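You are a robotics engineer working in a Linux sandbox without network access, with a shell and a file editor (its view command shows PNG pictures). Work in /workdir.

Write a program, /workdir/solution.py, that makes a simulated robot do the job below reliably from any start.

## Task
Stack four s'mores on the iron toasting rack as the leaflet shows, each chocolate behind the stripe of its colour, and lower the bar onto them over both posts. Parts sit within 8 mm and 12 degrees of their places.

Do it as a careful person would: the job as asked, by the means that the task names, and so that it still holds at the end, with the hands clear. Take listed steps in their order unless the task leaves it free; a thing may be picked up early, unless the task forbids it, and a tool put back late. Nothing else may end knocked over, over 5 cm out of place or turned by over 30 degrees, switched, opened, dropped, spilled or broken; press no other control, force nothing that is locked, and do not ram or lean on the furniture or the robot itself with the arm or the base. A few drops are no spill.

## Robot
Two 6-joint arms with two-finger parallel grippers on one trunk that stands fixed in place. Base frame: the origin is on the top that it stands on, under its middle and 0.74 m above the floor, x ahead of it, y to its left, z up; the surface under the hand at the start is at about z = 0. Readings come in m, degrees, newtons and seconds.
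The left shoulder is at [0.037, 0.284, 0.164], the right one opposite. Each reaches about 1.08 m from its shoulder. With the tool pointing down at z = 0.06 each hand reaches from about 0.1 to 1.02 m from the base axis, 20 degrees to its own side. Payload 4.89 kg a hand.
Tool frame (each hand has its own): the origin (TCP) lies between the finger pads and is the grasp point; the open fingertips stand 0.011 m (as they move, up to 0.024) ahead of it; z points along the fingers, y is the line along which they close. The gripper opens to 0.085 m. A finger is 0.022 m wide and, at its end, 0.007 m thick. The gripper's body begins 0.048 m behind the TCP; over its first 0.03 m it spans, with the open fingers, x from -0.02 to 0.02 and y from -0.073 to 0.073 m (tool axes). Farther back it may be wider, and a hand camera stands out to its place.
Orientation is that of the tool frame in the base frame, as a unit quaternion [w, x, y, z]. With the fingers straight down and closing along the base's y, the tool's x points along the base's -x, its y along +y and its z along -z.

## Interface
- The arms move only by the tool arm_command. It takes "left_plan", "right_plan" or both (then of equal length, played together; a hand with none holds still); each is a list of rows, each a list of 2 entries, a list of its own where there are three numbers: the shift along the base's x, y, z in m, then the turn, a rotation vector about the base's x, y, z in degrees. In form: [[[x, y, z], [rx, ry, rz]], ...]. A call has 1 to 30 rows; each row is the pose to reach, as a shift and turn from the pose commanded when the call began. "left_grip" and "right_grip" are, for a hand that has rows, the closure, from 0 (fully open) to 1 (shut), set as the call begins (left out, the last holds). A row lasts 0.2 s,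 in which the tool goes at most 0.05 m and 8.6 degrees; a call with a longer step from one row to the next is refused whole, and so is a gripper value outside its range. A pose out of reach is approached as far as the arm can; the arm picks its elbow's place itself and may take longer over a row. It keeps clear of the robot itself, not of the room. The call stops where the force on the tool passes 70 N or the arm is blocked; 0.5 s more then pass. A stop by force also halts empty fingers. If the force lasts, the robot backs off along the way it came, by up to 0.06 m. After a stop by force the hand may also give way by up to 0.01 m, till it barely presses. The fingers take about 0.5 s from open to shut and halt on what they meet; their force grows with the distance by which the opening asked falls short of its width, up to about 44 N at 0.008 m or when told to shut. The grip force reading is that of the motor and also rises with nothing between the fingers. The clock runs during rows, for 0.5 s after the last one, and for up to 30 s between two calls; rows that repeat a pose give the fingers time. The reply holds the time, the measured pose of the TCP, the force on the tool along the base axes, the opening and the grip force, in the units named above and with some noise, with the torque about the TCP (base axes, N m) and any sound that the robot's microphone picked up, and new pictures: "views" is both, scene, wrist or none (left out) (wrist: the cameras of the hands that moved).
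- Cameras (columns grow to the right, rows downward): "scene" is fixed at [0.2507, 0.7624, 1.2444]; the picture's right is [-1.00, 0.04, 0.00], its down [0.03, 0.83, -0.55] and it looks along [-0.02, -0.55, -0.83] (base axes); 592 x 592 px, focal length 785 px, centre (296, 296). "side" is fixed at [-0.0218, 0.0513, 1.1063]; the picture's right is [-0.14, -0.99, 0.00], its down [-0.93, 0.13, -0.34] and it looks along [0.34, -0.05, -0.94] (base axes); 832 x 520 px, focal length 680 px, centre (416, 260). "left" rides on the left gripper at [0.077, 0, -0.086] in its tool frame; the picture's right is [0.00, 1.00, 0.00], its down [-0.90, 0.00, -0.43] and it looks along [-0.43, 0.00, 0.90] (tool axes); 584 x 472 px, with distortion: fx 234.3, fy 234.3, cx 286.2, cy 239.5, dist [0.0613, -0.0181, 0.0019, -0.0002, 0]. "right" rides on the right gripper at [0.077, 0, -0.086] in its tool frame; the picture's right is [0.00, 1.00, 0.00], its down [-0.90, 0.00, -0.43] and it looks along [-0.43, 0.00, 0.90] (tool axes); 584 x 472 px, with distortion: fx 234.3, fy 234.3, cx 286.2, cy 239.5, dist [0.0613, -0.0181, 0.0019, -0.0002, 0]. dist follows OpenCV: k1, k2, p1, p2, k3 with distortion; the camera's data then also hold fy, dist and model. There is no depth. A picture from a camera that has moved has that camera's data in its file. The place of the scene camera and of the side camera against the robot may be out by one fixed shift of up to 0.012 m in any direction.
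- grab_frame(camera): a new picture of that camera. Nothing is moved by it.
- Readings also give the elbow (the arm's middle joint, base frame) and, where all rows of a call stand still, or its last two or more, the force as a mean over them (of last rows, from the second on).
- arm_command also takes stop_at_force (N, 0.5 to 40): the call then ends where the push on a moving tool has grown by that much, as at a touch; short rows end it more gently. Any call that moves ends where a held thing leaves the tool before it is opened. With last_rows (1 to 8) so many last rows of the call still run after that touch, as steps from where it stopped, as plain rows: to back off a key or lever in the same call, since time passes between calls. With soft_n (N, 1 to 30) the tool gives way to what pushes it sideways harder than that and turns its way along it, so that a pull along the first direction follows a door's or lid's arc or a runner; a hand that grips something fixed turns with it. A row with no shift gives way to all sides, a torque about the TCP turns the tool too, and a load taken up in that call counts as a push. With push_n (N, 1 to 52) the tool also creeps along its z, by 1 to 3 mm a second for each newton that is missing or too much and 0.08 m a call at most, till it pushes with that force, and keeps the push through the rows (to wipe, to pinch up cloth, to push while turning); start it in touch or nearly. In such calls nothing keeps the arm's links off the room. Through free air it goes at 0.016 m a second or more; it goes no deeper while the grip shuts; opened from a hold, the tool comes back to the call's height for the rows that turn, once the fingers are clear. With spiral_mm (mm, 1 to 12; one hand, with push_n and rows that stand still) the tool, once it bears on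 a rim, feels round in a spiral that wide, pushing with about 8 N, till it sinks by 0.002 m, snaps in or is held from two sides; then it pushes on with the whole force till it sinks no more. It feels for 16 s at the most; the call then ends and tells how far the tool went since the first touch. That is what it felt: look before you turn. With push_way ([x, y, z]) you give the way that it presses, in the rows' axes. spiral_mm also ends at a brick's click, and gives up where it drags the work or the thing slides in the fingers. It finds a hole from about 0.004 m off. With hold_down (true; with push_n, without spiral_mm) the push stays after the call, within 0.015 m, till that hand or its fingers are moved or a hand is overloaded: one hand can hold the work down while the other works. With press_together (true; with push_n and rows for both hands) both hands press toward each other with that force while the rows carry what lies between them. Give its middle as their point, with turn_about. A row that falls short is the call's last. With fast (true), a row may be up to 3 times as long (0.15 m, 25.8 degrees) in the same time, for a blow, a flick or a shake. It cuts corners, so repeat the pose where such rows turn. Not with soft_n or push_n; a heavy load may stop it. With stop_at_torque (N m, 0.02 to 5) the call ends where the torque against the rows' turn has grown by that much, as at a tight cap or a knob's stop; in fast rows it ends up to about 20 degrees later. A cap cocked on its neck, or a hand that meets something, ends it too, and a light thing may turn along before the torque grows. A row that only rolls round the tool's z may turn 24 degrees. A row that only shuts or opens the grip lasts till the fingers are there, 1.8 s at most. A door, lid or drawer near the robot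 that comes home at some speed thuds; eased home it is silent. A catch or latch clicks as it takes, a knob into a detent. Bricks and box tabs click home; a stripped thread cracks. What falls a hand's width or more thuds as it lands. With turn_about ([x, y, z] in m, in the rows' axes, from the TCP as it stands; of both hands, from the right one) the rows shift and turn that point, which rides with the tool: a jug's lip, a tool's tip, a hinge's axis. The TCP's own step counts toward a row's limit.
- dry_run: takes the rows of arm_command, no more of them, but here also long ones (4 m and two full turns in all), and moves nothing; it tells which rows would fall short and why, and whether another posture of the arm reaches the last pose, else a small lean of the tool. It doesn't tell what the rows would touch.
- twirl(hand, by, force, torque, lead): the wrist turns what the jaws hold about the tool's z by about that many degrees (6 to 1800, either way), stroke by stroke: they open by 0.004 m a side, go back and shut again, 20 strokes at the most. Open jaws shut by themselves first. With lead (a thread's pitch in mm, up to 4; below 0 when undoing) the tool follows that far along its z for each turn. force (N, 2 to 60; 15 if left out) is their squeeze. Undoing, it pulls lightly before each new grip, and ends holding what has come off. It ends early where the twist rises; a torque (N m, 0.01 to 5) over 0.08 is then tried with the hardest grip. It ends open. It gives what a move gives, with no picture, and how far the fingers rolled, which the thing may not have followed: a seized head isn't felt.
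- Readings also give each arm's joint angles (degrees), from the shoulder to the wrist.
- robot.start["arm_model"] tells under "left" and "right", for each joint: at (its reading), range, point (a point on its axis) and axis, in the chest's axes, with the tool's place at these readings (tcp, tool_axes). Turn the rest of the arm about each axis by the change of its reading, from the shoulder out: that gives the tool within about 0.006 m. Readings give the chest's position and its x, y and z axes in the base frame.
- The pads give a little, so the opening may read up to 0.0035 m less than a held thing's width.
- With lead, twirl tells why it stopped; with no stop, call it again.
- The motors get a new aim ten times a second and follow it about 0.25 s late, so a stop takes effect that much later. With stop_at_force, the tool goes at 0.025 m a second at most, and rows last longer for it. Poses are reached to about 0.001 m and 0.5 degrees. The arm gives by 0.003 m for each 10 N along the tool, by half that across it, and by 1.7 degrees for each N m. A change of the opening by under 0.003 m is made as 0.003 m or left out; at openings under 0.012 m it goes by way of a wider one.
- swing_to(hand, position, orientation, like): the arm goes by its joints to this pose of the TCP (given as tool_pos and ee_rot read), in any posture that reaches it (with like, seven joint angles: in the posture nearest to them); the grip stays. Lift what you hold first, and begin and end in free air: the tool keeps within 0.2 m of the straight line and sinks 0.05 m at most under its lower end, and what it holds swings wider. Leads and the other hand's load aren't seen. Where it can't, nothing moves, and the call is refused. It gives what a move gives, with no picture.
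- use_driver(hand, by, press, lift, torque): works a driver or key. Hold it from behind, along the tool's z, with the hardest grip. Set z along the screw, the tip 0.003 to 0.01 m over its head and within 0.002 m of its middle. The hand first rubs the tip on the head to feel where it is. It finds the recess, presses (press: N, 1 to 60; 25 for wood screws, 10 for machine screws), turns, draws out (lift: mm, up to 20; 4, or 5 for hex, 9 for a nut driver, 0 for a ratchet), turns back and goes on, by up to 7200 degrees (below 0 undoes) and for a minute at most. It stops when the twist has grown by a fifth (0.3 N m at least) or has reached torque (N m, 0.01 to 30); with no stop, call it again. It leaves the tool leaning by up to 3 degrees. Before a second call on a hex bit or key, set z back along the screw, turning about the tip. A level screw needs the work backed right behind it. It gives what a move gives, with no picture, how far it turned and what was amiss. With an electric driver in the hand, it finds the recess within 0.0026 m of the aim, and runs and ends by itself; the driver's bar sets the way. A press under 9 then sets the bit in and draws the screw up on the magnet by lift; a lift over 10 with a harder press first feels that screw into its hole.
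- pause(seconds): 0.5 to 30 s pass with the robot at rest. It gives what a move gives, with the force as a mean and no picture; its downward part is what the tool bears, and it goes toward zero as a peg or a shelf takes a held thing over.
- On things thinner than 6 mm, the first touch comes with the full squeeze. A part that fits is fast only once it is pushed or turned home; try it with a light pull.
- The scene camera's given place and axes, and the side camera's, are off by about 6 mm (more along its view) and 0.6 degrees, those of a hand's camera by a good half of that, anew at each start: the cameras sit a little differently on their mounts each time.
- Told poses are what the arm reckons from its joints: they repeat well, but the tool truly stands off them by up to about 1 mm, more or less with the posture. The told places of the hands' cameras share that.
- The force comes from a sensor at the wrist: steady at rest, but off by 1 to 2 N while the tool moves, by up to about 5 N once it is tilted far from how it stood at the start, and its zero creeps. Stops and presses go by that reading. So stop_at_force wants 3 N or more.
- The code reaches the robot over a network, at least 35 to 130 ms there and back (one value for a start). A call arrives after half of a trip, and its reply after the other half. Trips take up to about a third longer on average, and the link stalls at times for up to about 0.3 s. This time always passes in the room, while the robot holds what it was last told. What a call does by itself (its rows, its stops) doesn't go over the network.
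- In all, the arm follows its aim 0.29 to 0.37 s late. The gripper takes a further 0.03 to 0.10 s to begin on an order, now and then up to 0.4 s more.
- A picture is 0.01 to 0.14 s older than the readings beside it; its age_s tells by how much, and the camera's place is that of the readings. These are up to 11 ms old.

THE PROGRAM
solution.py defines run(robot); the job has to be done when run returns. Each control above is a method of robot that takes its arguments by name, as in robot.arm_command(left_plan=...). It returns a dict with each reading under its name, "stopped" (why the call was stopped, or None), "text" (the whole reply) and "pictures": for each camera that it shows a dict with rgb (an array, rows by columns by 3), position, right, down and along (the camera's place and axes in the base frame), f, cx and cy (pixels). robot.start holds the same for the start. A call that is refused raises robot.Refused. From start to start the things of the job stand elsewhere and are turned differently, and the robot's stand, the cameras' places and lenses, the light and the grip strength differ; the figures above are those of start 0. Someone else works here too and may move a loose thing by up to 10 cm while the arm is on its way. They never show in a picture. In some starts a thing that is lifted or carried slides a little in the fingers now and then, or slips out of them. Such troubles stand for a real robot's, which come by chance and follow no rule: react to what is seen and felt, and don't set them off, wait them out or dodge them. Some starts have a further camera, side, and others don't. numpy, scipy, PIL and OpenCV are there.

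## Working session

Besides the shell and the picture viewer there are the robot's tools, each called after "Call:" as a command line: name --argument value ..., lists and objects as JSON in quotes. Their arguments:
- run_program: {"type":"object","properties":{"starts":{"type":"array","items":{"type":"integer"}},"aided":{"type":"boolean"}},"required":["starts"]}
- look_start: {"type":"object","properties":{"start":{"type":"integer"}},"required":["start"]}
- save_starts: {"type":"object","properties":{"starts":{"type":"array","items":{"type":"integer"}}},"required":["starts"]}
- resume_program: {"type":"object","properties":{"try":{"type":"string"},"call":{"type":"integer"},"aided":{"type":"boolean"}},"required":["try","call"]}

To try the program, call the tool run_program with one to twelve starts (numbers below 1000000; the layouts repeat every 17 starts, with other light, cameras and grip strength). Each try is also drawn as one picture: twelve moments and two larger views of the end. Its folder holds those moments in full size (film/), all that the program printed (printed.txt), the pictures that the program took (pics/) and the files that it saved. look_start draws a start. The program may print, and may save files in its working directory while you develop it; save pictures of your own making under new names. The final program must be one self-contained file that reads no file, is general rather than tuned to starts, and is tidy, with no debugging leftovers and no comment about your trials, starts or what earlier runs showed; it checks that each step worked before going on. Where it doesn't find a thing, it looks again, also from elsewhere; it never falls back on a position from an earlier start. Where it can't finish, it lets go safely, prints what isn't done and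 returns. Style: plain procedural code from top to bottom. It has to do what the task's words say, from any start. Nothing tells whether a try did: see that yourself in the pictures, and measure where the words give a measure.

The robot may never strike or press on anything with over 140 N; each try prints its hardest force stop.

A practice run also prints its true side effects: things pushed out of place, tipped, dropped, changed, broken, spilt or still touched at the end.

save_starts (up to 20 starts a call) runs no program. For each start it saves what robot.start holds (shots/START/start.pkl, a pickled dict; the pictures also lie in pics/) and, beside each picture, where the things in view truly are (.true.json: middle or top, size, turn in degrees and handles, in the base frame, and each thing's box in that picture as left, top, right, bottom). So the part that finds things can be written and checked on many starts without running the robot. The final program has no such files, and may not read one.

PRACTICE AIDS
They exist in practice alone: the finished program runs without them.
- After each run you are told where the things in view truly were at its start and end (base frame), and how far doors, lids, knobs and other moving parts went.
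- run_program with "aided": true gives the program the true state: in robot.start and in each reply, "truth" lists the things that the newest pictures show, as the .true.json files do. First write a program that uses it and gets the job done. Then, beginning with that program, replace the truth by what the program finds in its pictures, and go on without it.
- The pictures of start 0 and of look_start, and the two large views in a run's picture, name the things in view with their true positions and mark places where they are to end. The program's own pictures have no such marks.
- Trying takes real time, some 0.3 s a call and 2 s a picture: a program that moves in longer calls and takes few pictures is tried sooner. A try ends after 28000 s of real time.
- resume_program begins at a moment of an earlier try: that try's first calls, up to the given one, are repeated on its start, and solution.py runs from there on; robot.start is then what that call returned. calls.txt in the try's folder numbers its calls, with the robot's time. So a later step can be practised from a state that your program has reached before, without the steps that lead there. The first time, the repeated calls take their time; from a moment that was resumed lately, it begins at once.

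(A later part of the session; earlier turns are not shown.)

View /workdir/v/a.png

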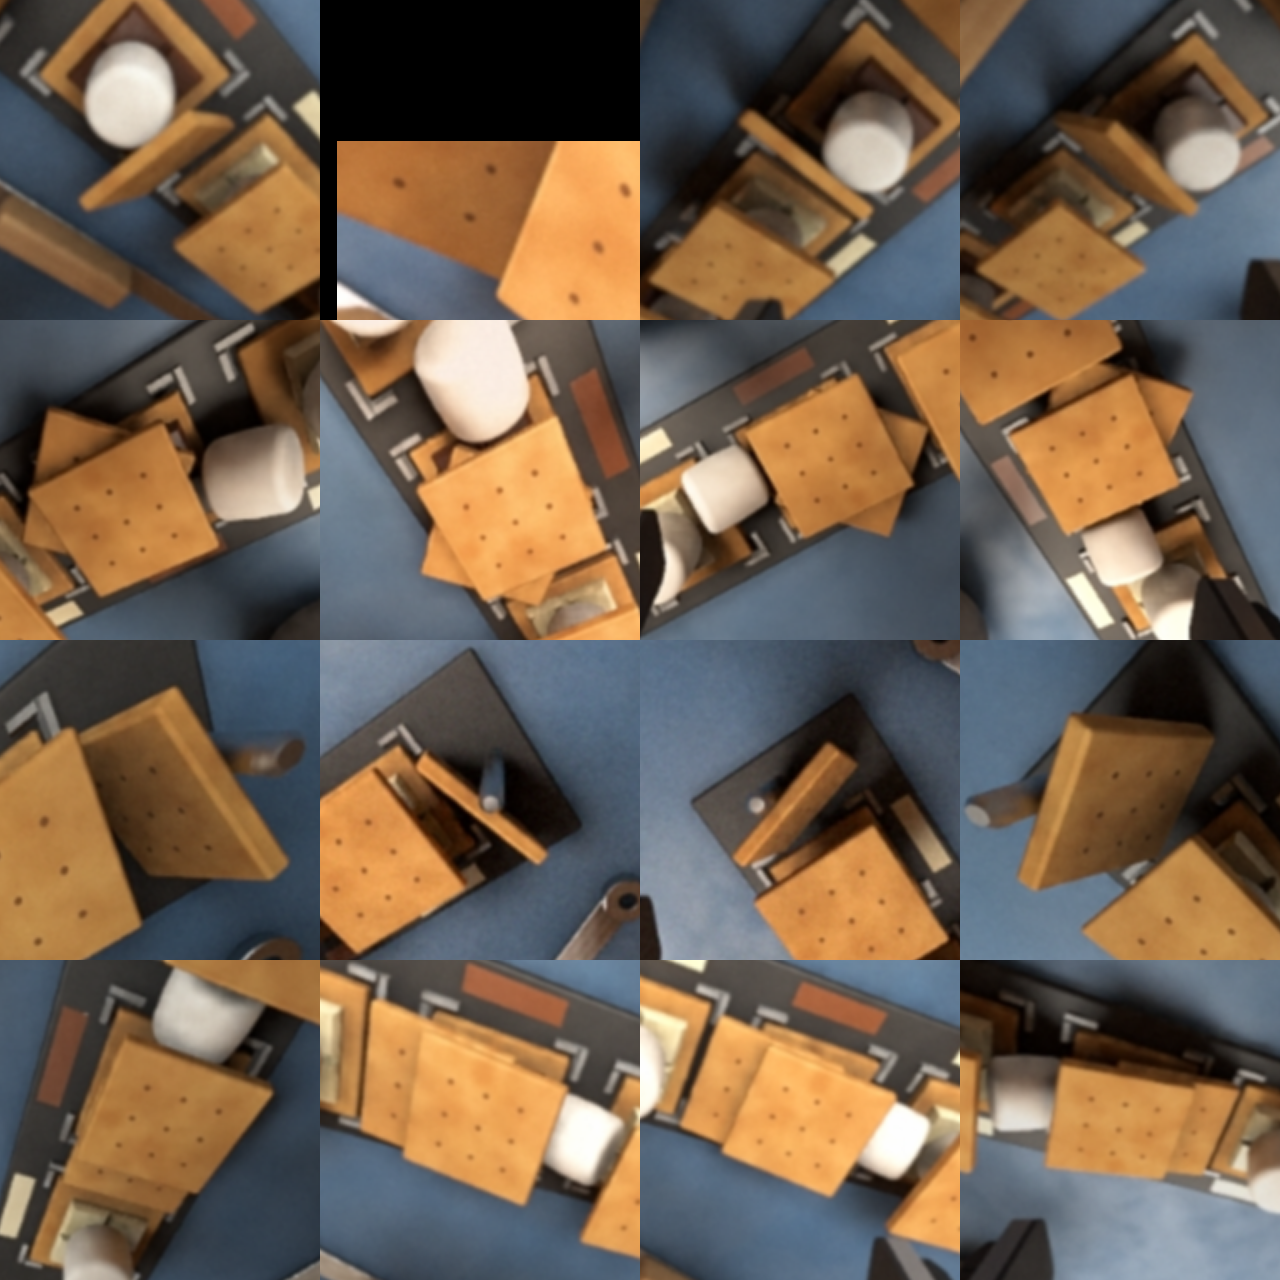

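```bash
cd /workdir && ls && wc -l src/*.py && cat build.sh && cat src/00_head.py src/05_shapes.py
```

```text
J.pkl
S.pkl
__pycache__
base.txt
build.sh
c1.pkl
c2.pkl
cal.pkl
cases
dev.py
ed.py
evalcases.py
exp
kin.py
lib.py
mkcases.py
mont.py
o1.txt
o2.txt
pics
reach.pkl
runs
shots
solution.py
src
src_bak1
src_bak2
src_bak3
start0
story.py
t.py
t2.py
v
w43.pkl
w47.pkl
   17 src/00_head.py
   63 src/05_shapes.py
  191 src/10_core.py
  289 src/20_search.py
  264 src/30_arms.py
  192 src/40_survey.py
  392 src/50_stack.py
  120 src/60_bar.py
   60 src/70_run.py
  117 src/90_debug.py
 1705 total
#!/bin/sh
cd /workdir
if [ "$1" = final ]; then cat src/[0-8]*.py > solution.py; else cat src/*.py > solution.py; fi
python3 -m py_compile solution.py && wc -l solution.py
"""Stacks four s'mores on the toasting rack and lowers the bar onto them.

The hand cameras survey the table, and the outlines of the things are fitted to the edges in the pictures. Each
part is looked at before it is gripped, in the hand above its place, and once it has been set down. Whenever a
check fails, the hand lets go safely and the table is surveyed anew.
"""
from itertools import product

import cv2
import numpy as np
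from scipy.optimize import least_squares, linear_sum_assignment
from scipy.spatial.transform import Rotation


class Trouble(Exception):
    """A step did not go as it should."""

# ---------------------------------------------------------------- the things (sizes in m)

def box(centre, size):
    return np.array(list(product((-0.5, 0.5), repeat=3))) * size + centre


def slab(x, y, length, width, top):
    return box((x, y, top / 2), (length, width, top))


def disc(centre, radius, count=12):
    angles = np.arange(count) * 2 * np.pi / count
    return np.column_stack([np.cos(angles), np.sin(angles), 0 * angles]) * radius + centre


def lattice(centre, size, spacing=0.007):
    return np.array(list(product(*(np.linspace(-s / 2, s / 2, int(np.ceil(s / spacing)) + 1) for s in size)))) + centre


def barrel(x, profile, count=24):
    return np.vstack([disc((x, 0, z), radius, count) for radius, z in profile])


PLATE_TOP, BOARD_TOP, RAIL_TOP, POST_TOP = 0.006, 0.008, 0.015, 0.075
BAYS = (-0.12, -0.04, 0.04, 0.12)
POSTS = (-0.178, 0.178)
STRIPE_Y = -0.043
WIDTH = {"cracker": 0.056, "chocolate": 0.04, "marshmallow": 0.032, "bar": 0.018}
HEIGHT = {"cracker": 0.0065, "chocolate": 0.007, "marshmallow": 0.03}
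LAYERS = ("cracker", "chocolate", "marshmallow", "cracker")
HANDLE_TOP, EYE_TOP = 0.024, 0.01
STACK_TOP = PLATE_TOP + sum(HEIGHT[kind] for kind in LAYERS)
DOTS = list(product((-0.014, 0, 0.014), repeat=2))

# Slabs as x, y, length, width and top. The boards that the food lies on are screwed to the table as a group.
PLATE = (0, -0.005, 0.39, 0.094, PLATE_TOP)
BOARDS = [(0, -0.316, 0.16, 0.17, BOARD_TOP), (0, 0.316, 0.16, 0.17, BOARD_TOP),
          (0.138, -0.23, 0.056, 0.27, BOARD_TOP), (0.138, 0.23, 0.052, 0.29, BOARD_TOP)]
RAILS = ([(x, y, 0.005, 0.148, RAIL_TOP) for x, y in product((-0.058, -0.028, 0.03, 0.06), (-0.316, 0.316))]
         + [(x, 0.23, 0.005, 0.266, RAIL_TOP) for x in (0.127, 0.149)])
SLABS = {"rack": np.array([PLATE]), "boards": np.array(BOARDS + RAILS)}

# A shape is a list of convex bodies: corners, contrast of the inside, spacing of the points on the outline.
# The rack and the bar have their origin on their underside, the food in its middle.
LIGHT, DARK, ANY = (1 / 3,) * 3, (-1 / 3,) * 3, (0, 0, 0)
SHAPES = {
    "boards": [(slab(*board), ANY, 0.012) for board in BOARDS],
    "rack": [(slab(*PLATE), ANY, 0.008)]
    + [(box((x, STRIPE_Y, PLATE_TOP), (0.04, 0.01, 0)), LIGHT, 0.0025) for x in BAYS],
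    "cracker": [(box((0, 0, 0), (0.0556, 0.0556, 0.006)), ANY, 0.004)]
    + [(disc((x, y, 0.00325), 0.0012, 8), DARK, 0.001) for x, y in DOTS],
    "chocolate": [(np.vstack([box((0, 0, -0.0015), (0.04, 0.04, 0.004)), box((0, 0, 0.0035), (0.037, 0.037, 0))]),
                   ANY, 0.002)]
    + [(box((0, 0, 0.003), size), DARK, 0.003) for size in ((0.036, 0.003, 0), (0.003, 0.036, 0))],
    "marshmallow": [(barrel(0, [(0.0132, -0.0154), (0.0156, -0.0112), (0.0161, 0), (0.0156, 0.0112),
                                (0.0132, 0.0154)]), ANY, 0.002)],
    "bar": [(box((0, 0, 0.014), (0.077, 0.018, 0.02)), ANY, 0.003)]
    + [(box((x, 0, 0.002), (0.13, 0.0166, 0.004)), ANY, 0.003) for x in (-0.105, 0.105)]
    + [(barrel(x, [(0.0116, 0), (0.0116, EYE_TOP)]), ANY, 0.003) for x in POSTS]
    + [(disc((x, 0, EYE_TOP), 0.0048), ANY, 0.002) for x in POSTS],
    "eyes": [(disc((x, 0, EYE_TOP), 0.0048, 24), ANY, 0.0012) for x in POSTS],
    "leaflet": [(np.array([(0, -0.21, 0), (0, 0.21, 0), (0.137, -0.21, 0.265), (0.137, 0.21, 0.265)]), LIGHT, 0.008)],
}
```

```bash
cd /workdir && cat src/10_core.py src/20_search.py
```

```text
# ---------------------------------------------------------------- poses

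def frame(position=(0, 0, 0), rotation=np.eye(3)):
    pose = np.eye(4)
    pose[:3, :3], pose[:3, 3] = rotation, position
    return pose


def turn(x=0.0, y=0.0, z=0.0):
    """Rotation matrix of a rotation vector in degrees."""
    return cv2.Rodrigues(np.radians([x, y, z]).astype(float))[0]


def turn_of(rotation):
    return Rotation.from_matrix(rotation).as_rotvec(degrees=True)


def yaw_of(pose):
    return np.degrees(np.arctan2(pose[1, 0], pose[0, 0]))


def tilt_of(pose):
    """Angle between a thing's own axis and the vertical, 0 to 90 degrees."""
    return np.degrees(np.arccos(min(1.0, abs(pose[2, 2]))))


def wrap(angle, period=360.0):
    return (angle + period / 2) % period - period / 2


def apply(pose, points):
    return np.asarray(points) @ pose[:3, :3].T + pose[:3, 3]


def shifted(pose, shift):
    return frame(pose[:3, 3] + shift, pose[:3, :3])


def gap(a, b):
    """Level distance between two poses."""
    return np.linalg.norm(a[:2, 3] - b[:2, 3])


def pointing_down(yaw, lean=0.0):
    """Tool axes, leaning about the line along which the fingers close."""
    return turn(z=yaw) @ turn(y=180 + lean)


def raised(pose, height):
    return shifted(pose, (0, 0, height))


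def inverse(pose):
    return np.linalg.inv(pose)


def tip_depth(opening):
    """How far the fingertips stand ahead of the TCP."""
    return np.interp(opening, [0.017, 0.034, 0.047, 0.0595, 0.0724, 0.0853],
                     [0.0242, 0.0231, 0.0215, 0.0191, 0.0155, 0.011])


# ---------------------------------------------------------------- pictures

def project(view, points):
    """Pixels of base-frame points; far outside the picture where they can't be seen."""
    local = (np.asarray(points) - view["pose"][:3, 3]) @ view["pose"][:3, :3]
    depth = np.maximum(local[..., 2], 1e-3)
    x, y = local[..., 0] / depth, local[..., 1] / depth
    k1, k2, p1, p2, k3 = view["dist"]
    r2 = np.minimum(x * x + y * y, 3.0)
    grow = 1 + r2 * (k1 + r2 * (k2 + r2 * k3))
    u = x * grow + 2 * p1 * x * y / (1 + (r2 >= 3) * (x * x + y * y)) + p2 * (r2 + 2 * np.minimum(x * x, 3))
    v = y * grow + 2 * p2 * x * y / (1 + (r2 >= 3) * (x * x + y * y)) + p1 * (r2 + 2 * np.minimum(y * y, 3))
    return np.clip(np.stack([u, v], -1) * view["focal"] + view["centre"], -5000, 5000)


def sample(image, pixels):
    pixels = np.asarray(pixels, np.float32)
    return cv2.remap(image, pixels[..., 0], pixels[..., 1], cv2.INTER_LINEAR)


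def blot(view, mask, points, margin=3):
    """Clears the outline of a convex body from a mask."""
    hull = cv2.convexHull(np.round(project(view, points)).astype(np.int32))
    cv2.fillConvexPoly(mask, hull, 0)
    if margin:
        cv2.polylines(mask, [hull], True, 0, 2 * margin)


def make_view(hand, picture, tool, opening, mount):
    """A hand camera's picture with its pose and a mask of what the gripper leaves free."""
    told = frame(picture["position"], np.column_stack([picture[k] for k in ("right", "down", "along")]))
    rgb = cv2.GaussianBlur(picture["rgb"].astype(np.float32), (0, 0), 0.7)
    view = {"hand": hand, "rgb": rgb, "told": told, "pose": told @ mount, "tool": tool, "dist": picture["dist"],
            "focal": np.array([picture["f"], picture["fy"]]), "centre": np.array([picture["cx"], picture["cy"]])}
    free = np.zeros(rgb.shape[:2], np.float32)
    free[2:-2, 2:-2] = 1
    half, tip = opening / 2, tip_depth(opening)
    for side in (-1, 1):
        pad = [(x, side * y, z) for x in (-0.011, 0.011) for y in (half, half + 0.008) for z in (tip, tip - 0.04)]
        links = [(x, side * y, z) for x in (-0.016, 0.016)
                 for y, z in ((half + 0.002, tip - 0.04), (half + 0.024, tip - 0.037), (0.07, -0.066),
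                              (0.06, -0.08), (min(half, 0.012), -0.075))]
        blot(view, free, apply(tool, pad), 2)
        blot(view, free, apply(tool, links), 4)
    blot(view, free, apply(tool, box((0, 0, -0.068), (0.04, 0.07, 0.03))), 4)
    view["free"] = free
    return view


def outline(view, pose, body, spacing):
    """Points on the silhouette of a convex body (in its own frame) and their outward normals in the picture."""
    pixels = project(view, apply(pose, body)).astype(np.float32)
    corners = cv2.convexHull(pixels, returnPoints=False)[:, 0]
    ahead = np.roll(corners, -1)
    run = np.concatenate([[0], np.cumsum(np.linalg.norm(body[ahead] - body[corners], axis=1))])
    count = max(8, int(run[-1] / spacing))
    along = (np.arange(count) + 0.5) * run[-1] / count
    side = np.minimum(np.searchsorted(run, along, "right") - 1, len(corners) - 1)
    share = ((along - run[side]) / (run[side + 1] - run[side] + 1e-9))[:, None]
    start, edge = body[corners[side]], body[ahead[side]] - body[corners[side]]
    points = start + share * edge
    tangent = project(view, apply(pose, points + 0.02 * edge)) - project(view, apply(pose, points))
    normals = tangent[:, ::-1] * (1, -1)
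    return points, normals / (np.linalg.norm(normals, axis=1, keepdims=True) + 1e-9)


def find_edges(view, pose, shape, reach):
    """Looks up to reach pixels to either side of a shape's outlines for the edges in the picture."""
    pieces = [outline(view, pose, body, spacing) for body, _, spacing in shape]
    points, normals = (np.vstack(part) for part in zip(*pieces))
    piece = np.repeat(np.arange(len(shape)), [len(p) for p, _ in pieces])
    inside = np.array([contrast for _, contrast, _ in shape], float)[piece]
    steps = np.arange(-reach - 1.5, reach + 1.6, 0.5)
    pixels = project(view, apply(pose, points))
    line = pixels[:, None] + steps[:, None] * normals[:, None]
    profile, free = sample(view["rgb"], line), sample(view["free"], line) > 0.99
    fall = (profile[:, :-4] - profile[:, 4:]) / (profile.mean(1, keepdims=True) + 10)
    strength = np.where(inside.any(1)[:, None], (fall * inside[:, None]).sum(2), np.sqrt((fall ** 2).mean(2)))
    middle = strength[:, 1:-1]
    peaks = (middle >= strength[:, :-2]) & (middle > strength[:, 2:]) & free[:, 3:-3] & (middle > 0)
    merit = peaks * np.sqrt(np.abs(middle)) * np.exp(-0.5 * (steps[3:-3] / reach) ** 2)
    rows, best = np.arange(len(points)), merit.argmax(1)
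    before, peak, after = (strength[rows, best + k] for k in range(3))
    offset = steps[3:-3][best] + 0.25 * (before - after) / np.minimum(before - 2 * peak + after, -1e-6)
    seen = free[:, len(steps) // 2]
    weight = seen * peaks[rows, best] * np.clip((peak - 0.02) / 0.08, 0, 1)
    return {"points": points, "normals": normals, "piece": piece, "seen": seen, "weight": weight,
            "offset": offset * (weight > 0), "pixels": pixels}


def match(edges, chosen=True):
    """Share of the visible outline that lies on an edge."""
    hit = edges["weight"] * np.exp(-0.5 * (edges["offset"] / 1.3) ** 2)
    return (hit * chosen).sum() / max((edges["seen"] * chosen).sum(), 1)


def fit(scenes, sigma, reaches, start=0.0):
    """Least-squares parameters that lay shapes on their edges; scenes(d) lists (view, pose, shape)."""
    sigma = np.asarray(sigma, float)
    d = np.zeros(len(sigma)) + start
    for reach in reaches:
        found = [find_edges(view, pose, shape, reach) for view, pose, shape in scenes(d)]

        def across(trial):
            return np.concatenate([((project(view, apply(pose, e["points"])) - e["pixels"]) * e["normals"]).sum(1)
                                   for (view, pose, _), e in zip(scenes(trial), found)])

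        slope = np.column_stack([across(d + 0.01 * s) * 100 for s in np.diag(sigma)])
        offset, weight = (np.concatenate([e[k] for e in found]) for k in ("offset", "weight"))
        step = np.zeros(len(d))
        for scale in np.geomspace(reach, max(0.6, reach / 5), 5):
            trust = weight / (1 + ((offset - slope @ step) / scale) ** 2) ** 2
            step = np.linalg.solve(slope.T @ (slope * trust[:, None]) + np.eye(len(d)),
                                   slope.T @ (offset * trust) - d / sigma)
        d = d + step * sigma
    return d


def nudged(pose, d):
    """A pose shifted along the base axes and turned about its own middle."""
    return frame(pose[:3, 3] + d[:3], turn(*d[3:6]) @ pose[:3, :3])


def fit_pose(views, pose, shape, sigma, reaches=(6, 4, 2, 2)):
    """Refines a pose; sigma tells how far it may be off in x, y, z and in the turns about them."""
    moving = np.flatnonzero(sigma)
    spread = np.eye(6)[:, moving]
    d = fit(lambda d: [(view, nudged(pose, spread @ d), shape) for view in views], np.array(sigma)[moving], reaches)
    return nudged(pose, spread @ d)


# ---------------------------------------------------------------- finding things

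# Level of a thing's pattern, level of its origin, size of a cell, least score, most guesses in a picture.
SEARCH = {"rack": (PLATE_TOP, 0, 0.003, 0.9, 1), "bar": (0.004, 0, 0.003, 0.55, 1),
          "leaflet": (0, 0, 0.004, 1.1, 1), "boards": (BOARD_TOP, 0, 0.004, 0.28, 1),
          "cracker": (0.0215, 0.0183, 0.00125, 0.9, 10), "chocolate": (0.021, 0.0185, 0.00125, 0.9, 6),
          "marshmallow": (0.015, 0.015, 0.002, 0.45, 6)}


def grid_of(span, step):
    ticks = np.arange(-span, span, step)
    return np.stack(np.meshgrid(ticks, ticks, [0], indexing="ij"), -1)[:, :, 0]


def laid_out(view, points):
    """The colours that a picture has at a grid of points, and where they hold."""
    pixels = project(view, points)
    return sample(view["rgb"], pixels), sample(view["free"], pixels) > 0.99


def edge_field(colours, valid):
    """Edges as a doubled angle, of length near one wherever the contrast is clear."""
    level = cv2.blur(colours, (5, 5)) + 10
    gx, gy = (cv2.Sobel(colours, -1, *order) / (8 * level) for order in ((0, 1), (1, 0)))
    energy = (gx * gx + gy * gy).mean(2)
    field = np.dstack([(gx * gx - gy * gy).mean(2), (2 * gx * gy).mean(2)]) / (energy + 0.03 ** 2)[..., None]
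    return field * cv2.erode(valid.astype(np.uint8), np.ones((5, 5)))[..., None]


def mark_field(colours, valid, size, sign, contrast):
    """Marks narrower than size cells that are darker (sign -1) or lighter (1) than what surrounds them."""
    grey = sign * np.log(colours.mean(2) + 10)
    marks = cv2.morphologyEx(grey, cv2.MORPH_TOPHAT, np.ones((size, size), np.uint8))
    return np.minimum(marks / contrast, 1) * cv2.erode(valid.astype(np.uint8), np.ones((size + 2, size + 2)))


def rectangle(length, width, middle=(0, 0), count=120):
    """Points on a rectangle's sides with the angle of each side's normal."""
    corners = np.array([(1, -1), (1, 1), (-1, 1), (-1, -1), (1, -1)]) * (length / 2, width / 2) + middle
    return np.array([(*point, side * np.pi / 2) for side in range(4) for point in np.linspace(
        corners[side], corners[side + 1], max(2, round(count * (width, length)[side % 2] / (2 * length + 2 * width))))])


def best_places(score, grid, apart, least, count):
    """Cells of the highest separate peaks of a score."""
    size = 2 * round(apart / (grid[1, 0, 0] - grid[0, 0, 0])) + 1
    rows, columns = np.nonzero((score >= cv2.dilate(score, np.ones((size, size)))) & (score > least))
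    order = np.argsort(-score[rows, columns])[:count]
    return list(zip(rows[order], columns[order]))


def vote(field, grid, sides, marks, yaws):
    """Best score and yaw in each cell for a flat pattern of sides and weighted marks."""
    step = grid[1, 0, 0] - grid[0, 0, 0]
    half = int(np.linalg.norm(np.vstack([sides, marks])[:, :2], axis=1).max() / step) + 4
    layers = [np.pad(field[..., k].astype(np.float32), half) for k in range(3)]
    best, best_yaw = np.full(field.shape[:2], -9, np.float32), np.zeros(field.shape[:2])
    for yaw in yaws:
        doubled, score = 2 * (sides[:, 2] + np.radians(yaw)), 0
        for layer, points, weights in zip(layers, (sides, sides, marks),
                                          (np.cos(doubled) / len(sides), np.sin(doubled) / len(sides), marks[:, 2])):
            kernel = np.zeros((2 * half + 1, 2 * half + 1), np.float32)
            cells = np.round(points[:, :2] @ turn(z=yaw)[:2, :2].T / step).astype(int) + half
            np.add.at(kernel, tuple(cells.T), weights)
            score = score + cv2.matchTemplate(layer, cv2.GaussianBlur(kernel, (0, 0), 0.6), cv2.TM_CCORR)
        best_yaw[score > best] = yaw
        best = np.maximum(best, score)
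    return best, best_yaw


def weighted(plus, minus):
    return np.array([(*p, 1 / len(plus)) for p in plus] + [(*p, -1 / len(minus)) for p in minus])


def round_score(view, field, grid):
    """How well the silhouette of a standing marshmallow fits each cell."""
    step = grid[1, 0, 0] - grid[0, 0, 0]
    slant = (grid[..., :2] - view["pose"][:2, 3]) / (view["pose"][2, 3] - grid[0, 0, 2])
    cells = np.dstack(np.indices(grid.shape[:2]))
    field = cv2.GaussianBlur(field, (0, 0), 0.8)
    votes = []
    for normal in disc((0, 0, 0), 1, 24)[:, :2]:
        sweep = np.clip(4 * (slant @ normal), -1, 1)[..., None] * slant
        found = sample(field, (cells + (0.016 * normal + 0.012 * sweep) / step)[..., ::-1])
        votes.append(found @ np.float32([normal[0] ** 2 - normal[1] ** 2, 2 * normal[0] * normal[1]]))
    return np.mean(votes, 0)


def pattern(kind, view, colours, valid):
    """How a flat thing looks from above: its marks in the picture, its sides, its weighted marks, its yaws."""
    if kind == "cracker":
        between = list(product((-0.021, -0.007, 0.007, 0.021), repeat=2))
        return (mark_field(colours, valid, 5, -1, 0.08), rectangle(0.055, 0.055), weighted(DOTS, between),
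                np.arange(0, 90, 6))
    if kind == "chocolate":
        groove = np.linspace(-0.016, 0.016, 12)
        marks = weighted([(t, 0) for t in groove] + [(0, t) for t in groove],
                         list(product((-0.013, -0.007, 0.007, 0.013), repeat=2)))
        return mark_field(colours, valid, 7, -1, 0.2), rectangle(0.039, 0.039), marks, np.arange(0, 90, 7.5)
    if kind == "rack":
        along = [x + t for x in BAYS for t in np.linspace(-0.014, 0.014, 5)]
        brackets = [(x + a, b) for x in BAYS for a, b in product((-0.03, 0.03), repeat=2)]
        marks = weighted(brackets + [(x, STRIPE_Y) for x in along], [(x, -STRIPE_Y - 0.008) for x in along])
        return (mark_field(colours, valid, 7, 1, 0.3), rectangle(0.39, 0.094, (0, -0.005), 300), marks,
                np.arange(0, 360, 2.5))
    if kind == "bar":
        eyes = [(x + 0.0115 * np.cos(a), 0.0115 * np.sin(a), a) for x in POSTS for a in np.arange(0, 6.28, 0.16)]
        marks = weighted([(x, 0) for x in POSTS], [(x, 0) for x in BAYS]) * (1, 1, 0.3)
        return (mark_field(colours, valid, 5, -1, 0.5), np.vstack([rectangle(0.33, 0.0166, count=200), eyes]), marks,
                np.arange(0, 180, 1.5))
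    if kind == "boards":
        sides = np.vstack([rectangle(length, width, (x, y)) for x, y, length, width, _ in BOARDS])
        return valid, sides, np.zeros((1, 3)), np.arange(-9, 10, 1.5)
    foot = np.linspace(-0.21, 0.21, 100)
    beside = [(0.012, side * y) for side in (-1, 1) for y in np.linspace(0.225, 0.26, 20)]
    white = np.minimum(colours.min(2) / np.percentile(view["rgb"].min(2), 95), 1) * valid
    return (white, np.column_stack([0 * foot, foot, 0 * foot]),
            weighted([(0.012, y) for y in foot], [(-0.012, y) for y in foot] + beside), np.arange(-45, 45, 2))


def guesses(view, kind, plane, span):
    """Scores and rough poses of things of a kind that one picture may show on a plane, best first."""
    level, middle, step, least, count = SEARCH[kind]
    grid = grid_of(span, step)
    points = apply(plane, grid + (0, 0, level - middle))
    colours, valid = laid_out(view, points)
    field = edge_field(colours, valid)
    if kind == "marshmallow":
        score, yaw = round_score(view, field, points), np.zeros(valid.shape)
    else:
        marked, *rest = pattern(kind, view, colours, valid)
        score, yaw = vote(np.dstack([field, marked]), grid, *rest)
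    return [(score[cell], view, plane @ frame(grid[cell], turn(z=yaw[cell])))
            for cell in best_places(score, grid, 0.02, least, count)]


def level_guesses(views, kind, lift=0.0, known=()):
    """Guesses for things that lie level, at their usual height or that much above it."""
    z = SEARCH[kind][1] + lift
    return [guess for view in views for guess in guesses(
        masked(view, above(known, z)), kind, frame((*view["pose"][:2, 3], z)), min(0.45, 1.4 * view["pose"][2, 3]))]


def guesses_near(views, kind, place, known):
    """Guesses for a piece of food that lies near a place, at any tilt."""
    if kind == "marshmallow":
        return [guess for view in views for guess in guesses(view, kind, frame(place), 0.05)]
    axes = np.vstack([disc((0, 0, 0), tilt, count) for tilt, count in ((0, 1), (20, 8), (40, 12), (60, 12))])
    guessed = []
    for view, lift in product(views, (-0.012, 0, 0.012)):
        view = masked(view, above(known, place[2] + lift))
        for axis in axes:
            guessed += guesses(view, kind, frame(place + (0, 0, lift), turn(*axis)), 0.055)
    return guessed


def showing(views, pose, kind, share=None):
    """The views in which the gripper and the picture's border leave enough of a thing free."""
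    share = share or (0.55 if kind in HEIGHT else 0.3)
    points = apply(pose, np.vstack([body for body, _, _ in SHAPES[kind]]))
    return [view for view in views if sample(view["free"], project(view, points)[None]).mean() >= share]


def masked(view, bodies):
    """A view in which some things, given as kind and pose, are left out."""
    free = view["free"].copy()
    for kind, pose in bodies:
        for body, _, _ in SHAPES[kind]:
            blot(view, free, apply(pose, body))
    return dict(view, free=free)


def above(bodies, level):
    """Those of some things that may hide what lies at this level."""
    return [(kind, pose) for kind, pose in bodies if pose[2, 3] > level + 0.012]


def likeness(view, pose, kind):
    """How well a thing's outline, and its marks if it has any, lie on the edges in a picture, 0 to 1."""
    edges = find_edges(view, pose, SHAPES[kind], 2)
    if kind in ("cracker", "chocolate"):
        return np.sqrt(match(edges, edges["piece"] == 0) * match(edges, edges["piece"] > 0))
    return match(edges)


def stands_out(view, pose):
    """How far a marshmallow's outline is lighter inside than outside, 0 to 1."""
    points, _ = outline(view, pose, SHAPES["marshmallow"][0][0], 0.003)
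    inside, outside = sample(view["rgb"], project(view, apply(pose, [0.8 * points, 1.2 * points]))).mean(2)
    return min(1.0, np.mean(inside > outside + 5) / 0.8)


def quality(views, pose, kind, loose=False):
    """A thing's likeness in the two views that show it best; a loose marshmallow has to stand out, too."""
    scores = sorted(likeness(view, pose, kind) * (stands_out(view, pose) if loose and kind == "marshmallow" else 1)
                    for view in views)[-2:]
    return np.mean(scores) if scores else 0.0


def levelled(pose):
    return frame(pose[:3, 3], turn(z=yaw_of(pose)))


def slide_to_fit(views, pose, kind, reaches):
    """Refines a pose along the table only."""
    round_one = kind == "marshmallow" and tilt_of(pose) < 1
    return fit_pose(views, pose, SHAPES[kind], (0.004, 0.004, 0, 0, 0, 0 if round_one else 4), reaches)


def best_fit(views, pose, kind, radius, reaches=(8, 5, 3, 2)):
    """Quality and pose of the best fit along the table; while none is good, it starts from farther round the pose."""
    tried = []
    for ring, count in ((0, 1), (0.006, 6), (0.013, 10), (0.02, 14)):
        if ring <= radius and max((score for score, _ in tried), default=0) < 0.75:
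            fits = [slide_to_fit(views, shifted(pose, shift), kind, reaches) for shift in disc((0, 0, 0), ring, count)]
            tried += [(quality(views, fitted, kind), fitted) for fitted in fits]
    return max(tried, key=lambda entry: entry[0])


def settle(views, pose, kind):
    """Fits a piece of food in all directions; where it stands level or on a known top, it is held to that."""
    pose = fit_pose(views, pose, SHAPES[kind], (0.004, 0.004, 0.004, 8, 8, 8), (3, 2))
    if tilt_of(pose) < (11 if kind == "marshmallow" else 5):
        pose = fit_pose(views, levelled(pose), SHAPES[kind], (0.004, 0.004, 0.004, 0, 0, 4), (2,))
        off = min(np.array([0, BOARD_TOP, RAIL_TOP]) + HEIGHT[kind] / 2 - pose[2, 3], key=abs)
        if abs(off) < 0.002:
            pose = slide_to_fit(views, shifted(pose, (0, 0, off)), kind, (2,))
    return pose


def work_out(views, view, guess, kind):
    """Makes a pose that fits all views of a guess from one view."""
    shape, eye = SHAPES[kind], view["pose"][:3, 3]
    if kind not in HEIGHT:
        sigma = (0.01, 0.01, 0.01, 3, 3, 3) if guess[2, 3] > 0 else (0.01, 0.01, 0, 0, 0, 3)
        return fit_pose(views, guess, shape, sigma, (12, 8, 5, 3, 2))
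    ray = (guess[:3, 3] - eye) / (guess[2, 3] - eye[2])
    on_ray = [shifted(guess, ray * lift) for lift in np.arange(-0.015, 0.025, 0.0075)]
    pose = max(on_ray, key=lambda trial: sum(match(find_edges(other, trial, shape, 3)) for other in views))
    pose = fit_pose(views, pose, shape, (0.005, 0.005, 0.005, 0, 0, 8), (5, 3))
    axes = [pose[:3, :3]] + [turn(z=yaw) @ turn(y=90) for yaw in (0, 45, 90, 135) if kind == "marshmallow"]
    tried = [fit_pose(views, frame(pose[:3, 3], rotation), shape, (0.004, 0.004, 0.004, 20, 20, 20), (4, 3))
             for rotation in axes]
    return settle(views, max(tried, key=lambda trial: sum(likeness(other, trial, kind) for other in views)), kind)


def credible(views, pose, kind):
    """Whether a fit is a thing of this kind. Many things look a little like a marshmallow on its side."""
    lowest = apply(pose, SHAPES[kind][0][0])[:, 2].min()
    on_its_side = kind == "marshmallow" and tilt_of(pose) > 60
    return (pose[2, 3] > -0.001 and not (on_its_side and lowest < -0.002)
            and quality(views, pose, kind, loose=True) > (0.81 if on_its_side else 0.64) + 0.08 * (len(views) == 1))


def find(views, kind, guessed, known=()):
    """Yields the things that the guesses lead to, apart from each other and from the known ones."""
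    found, tried = [], []
    for _, view, guess in sorted(guessed, key=lambda entry: -entry[0]):
        if any(gap(guess, other) < 0.008 and guess[:3, 2] @ other[:3, 2] > 0.95 for other in tried):
            continue
        tried.append(guess)
        others = showing([masked(other, above(known, guess[2, 3])) for other in views], guess, kind)
        if not others:
            continue
        pose = work_out(others, view, guess, kind)
        apart = all(gap(pose, other) > 0.024 or pose[2, 3] - other[2, 3] > (0.03 if name == kind else 0.005)
                    for name, other in [*known, *((kind, other) for other in found)])
        if apart and credible(others, pose, kind):
            found.append(pose)
            yield pose


def odd_places(views, kind, rack, known):
    """Places round the rack that no known thing accounts for, white for a marshmallow and else warm in colour."""
    grid = grid_of(0.26, 0.004)
    points = apply(rack, grid + (0, 0, 0.02))
    colours, valid = map(np.array, zip(*(laid_out(masked(view, known), points) for view in views)))
    tint = colours.min(-1) / 255 if kind == "marshmallow" else 1 - (colours[..., 2] + 10) / (colours[..., 0] + 10)
    score = cv2.blur((np.maximum(tint, 0) * valid).sum(0) / (valid.sum(0) + 1), (7, 7))
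    return [points[cell] for cell in best_places(score, grid, 0.025, 0.1, 3)]


def brightness(views, pose, points):
    """Lightness of a patch in the view that has the least glare on it."""
    pixels = [(view, project(view, apply(pose, points))[None]) for view in views]
    return min((np.median(sample(view["rgb"], at)[..., 1]) for view, at in pixels
                if sample(view["free"], at).min() > 0.99), default=np.nan)
```

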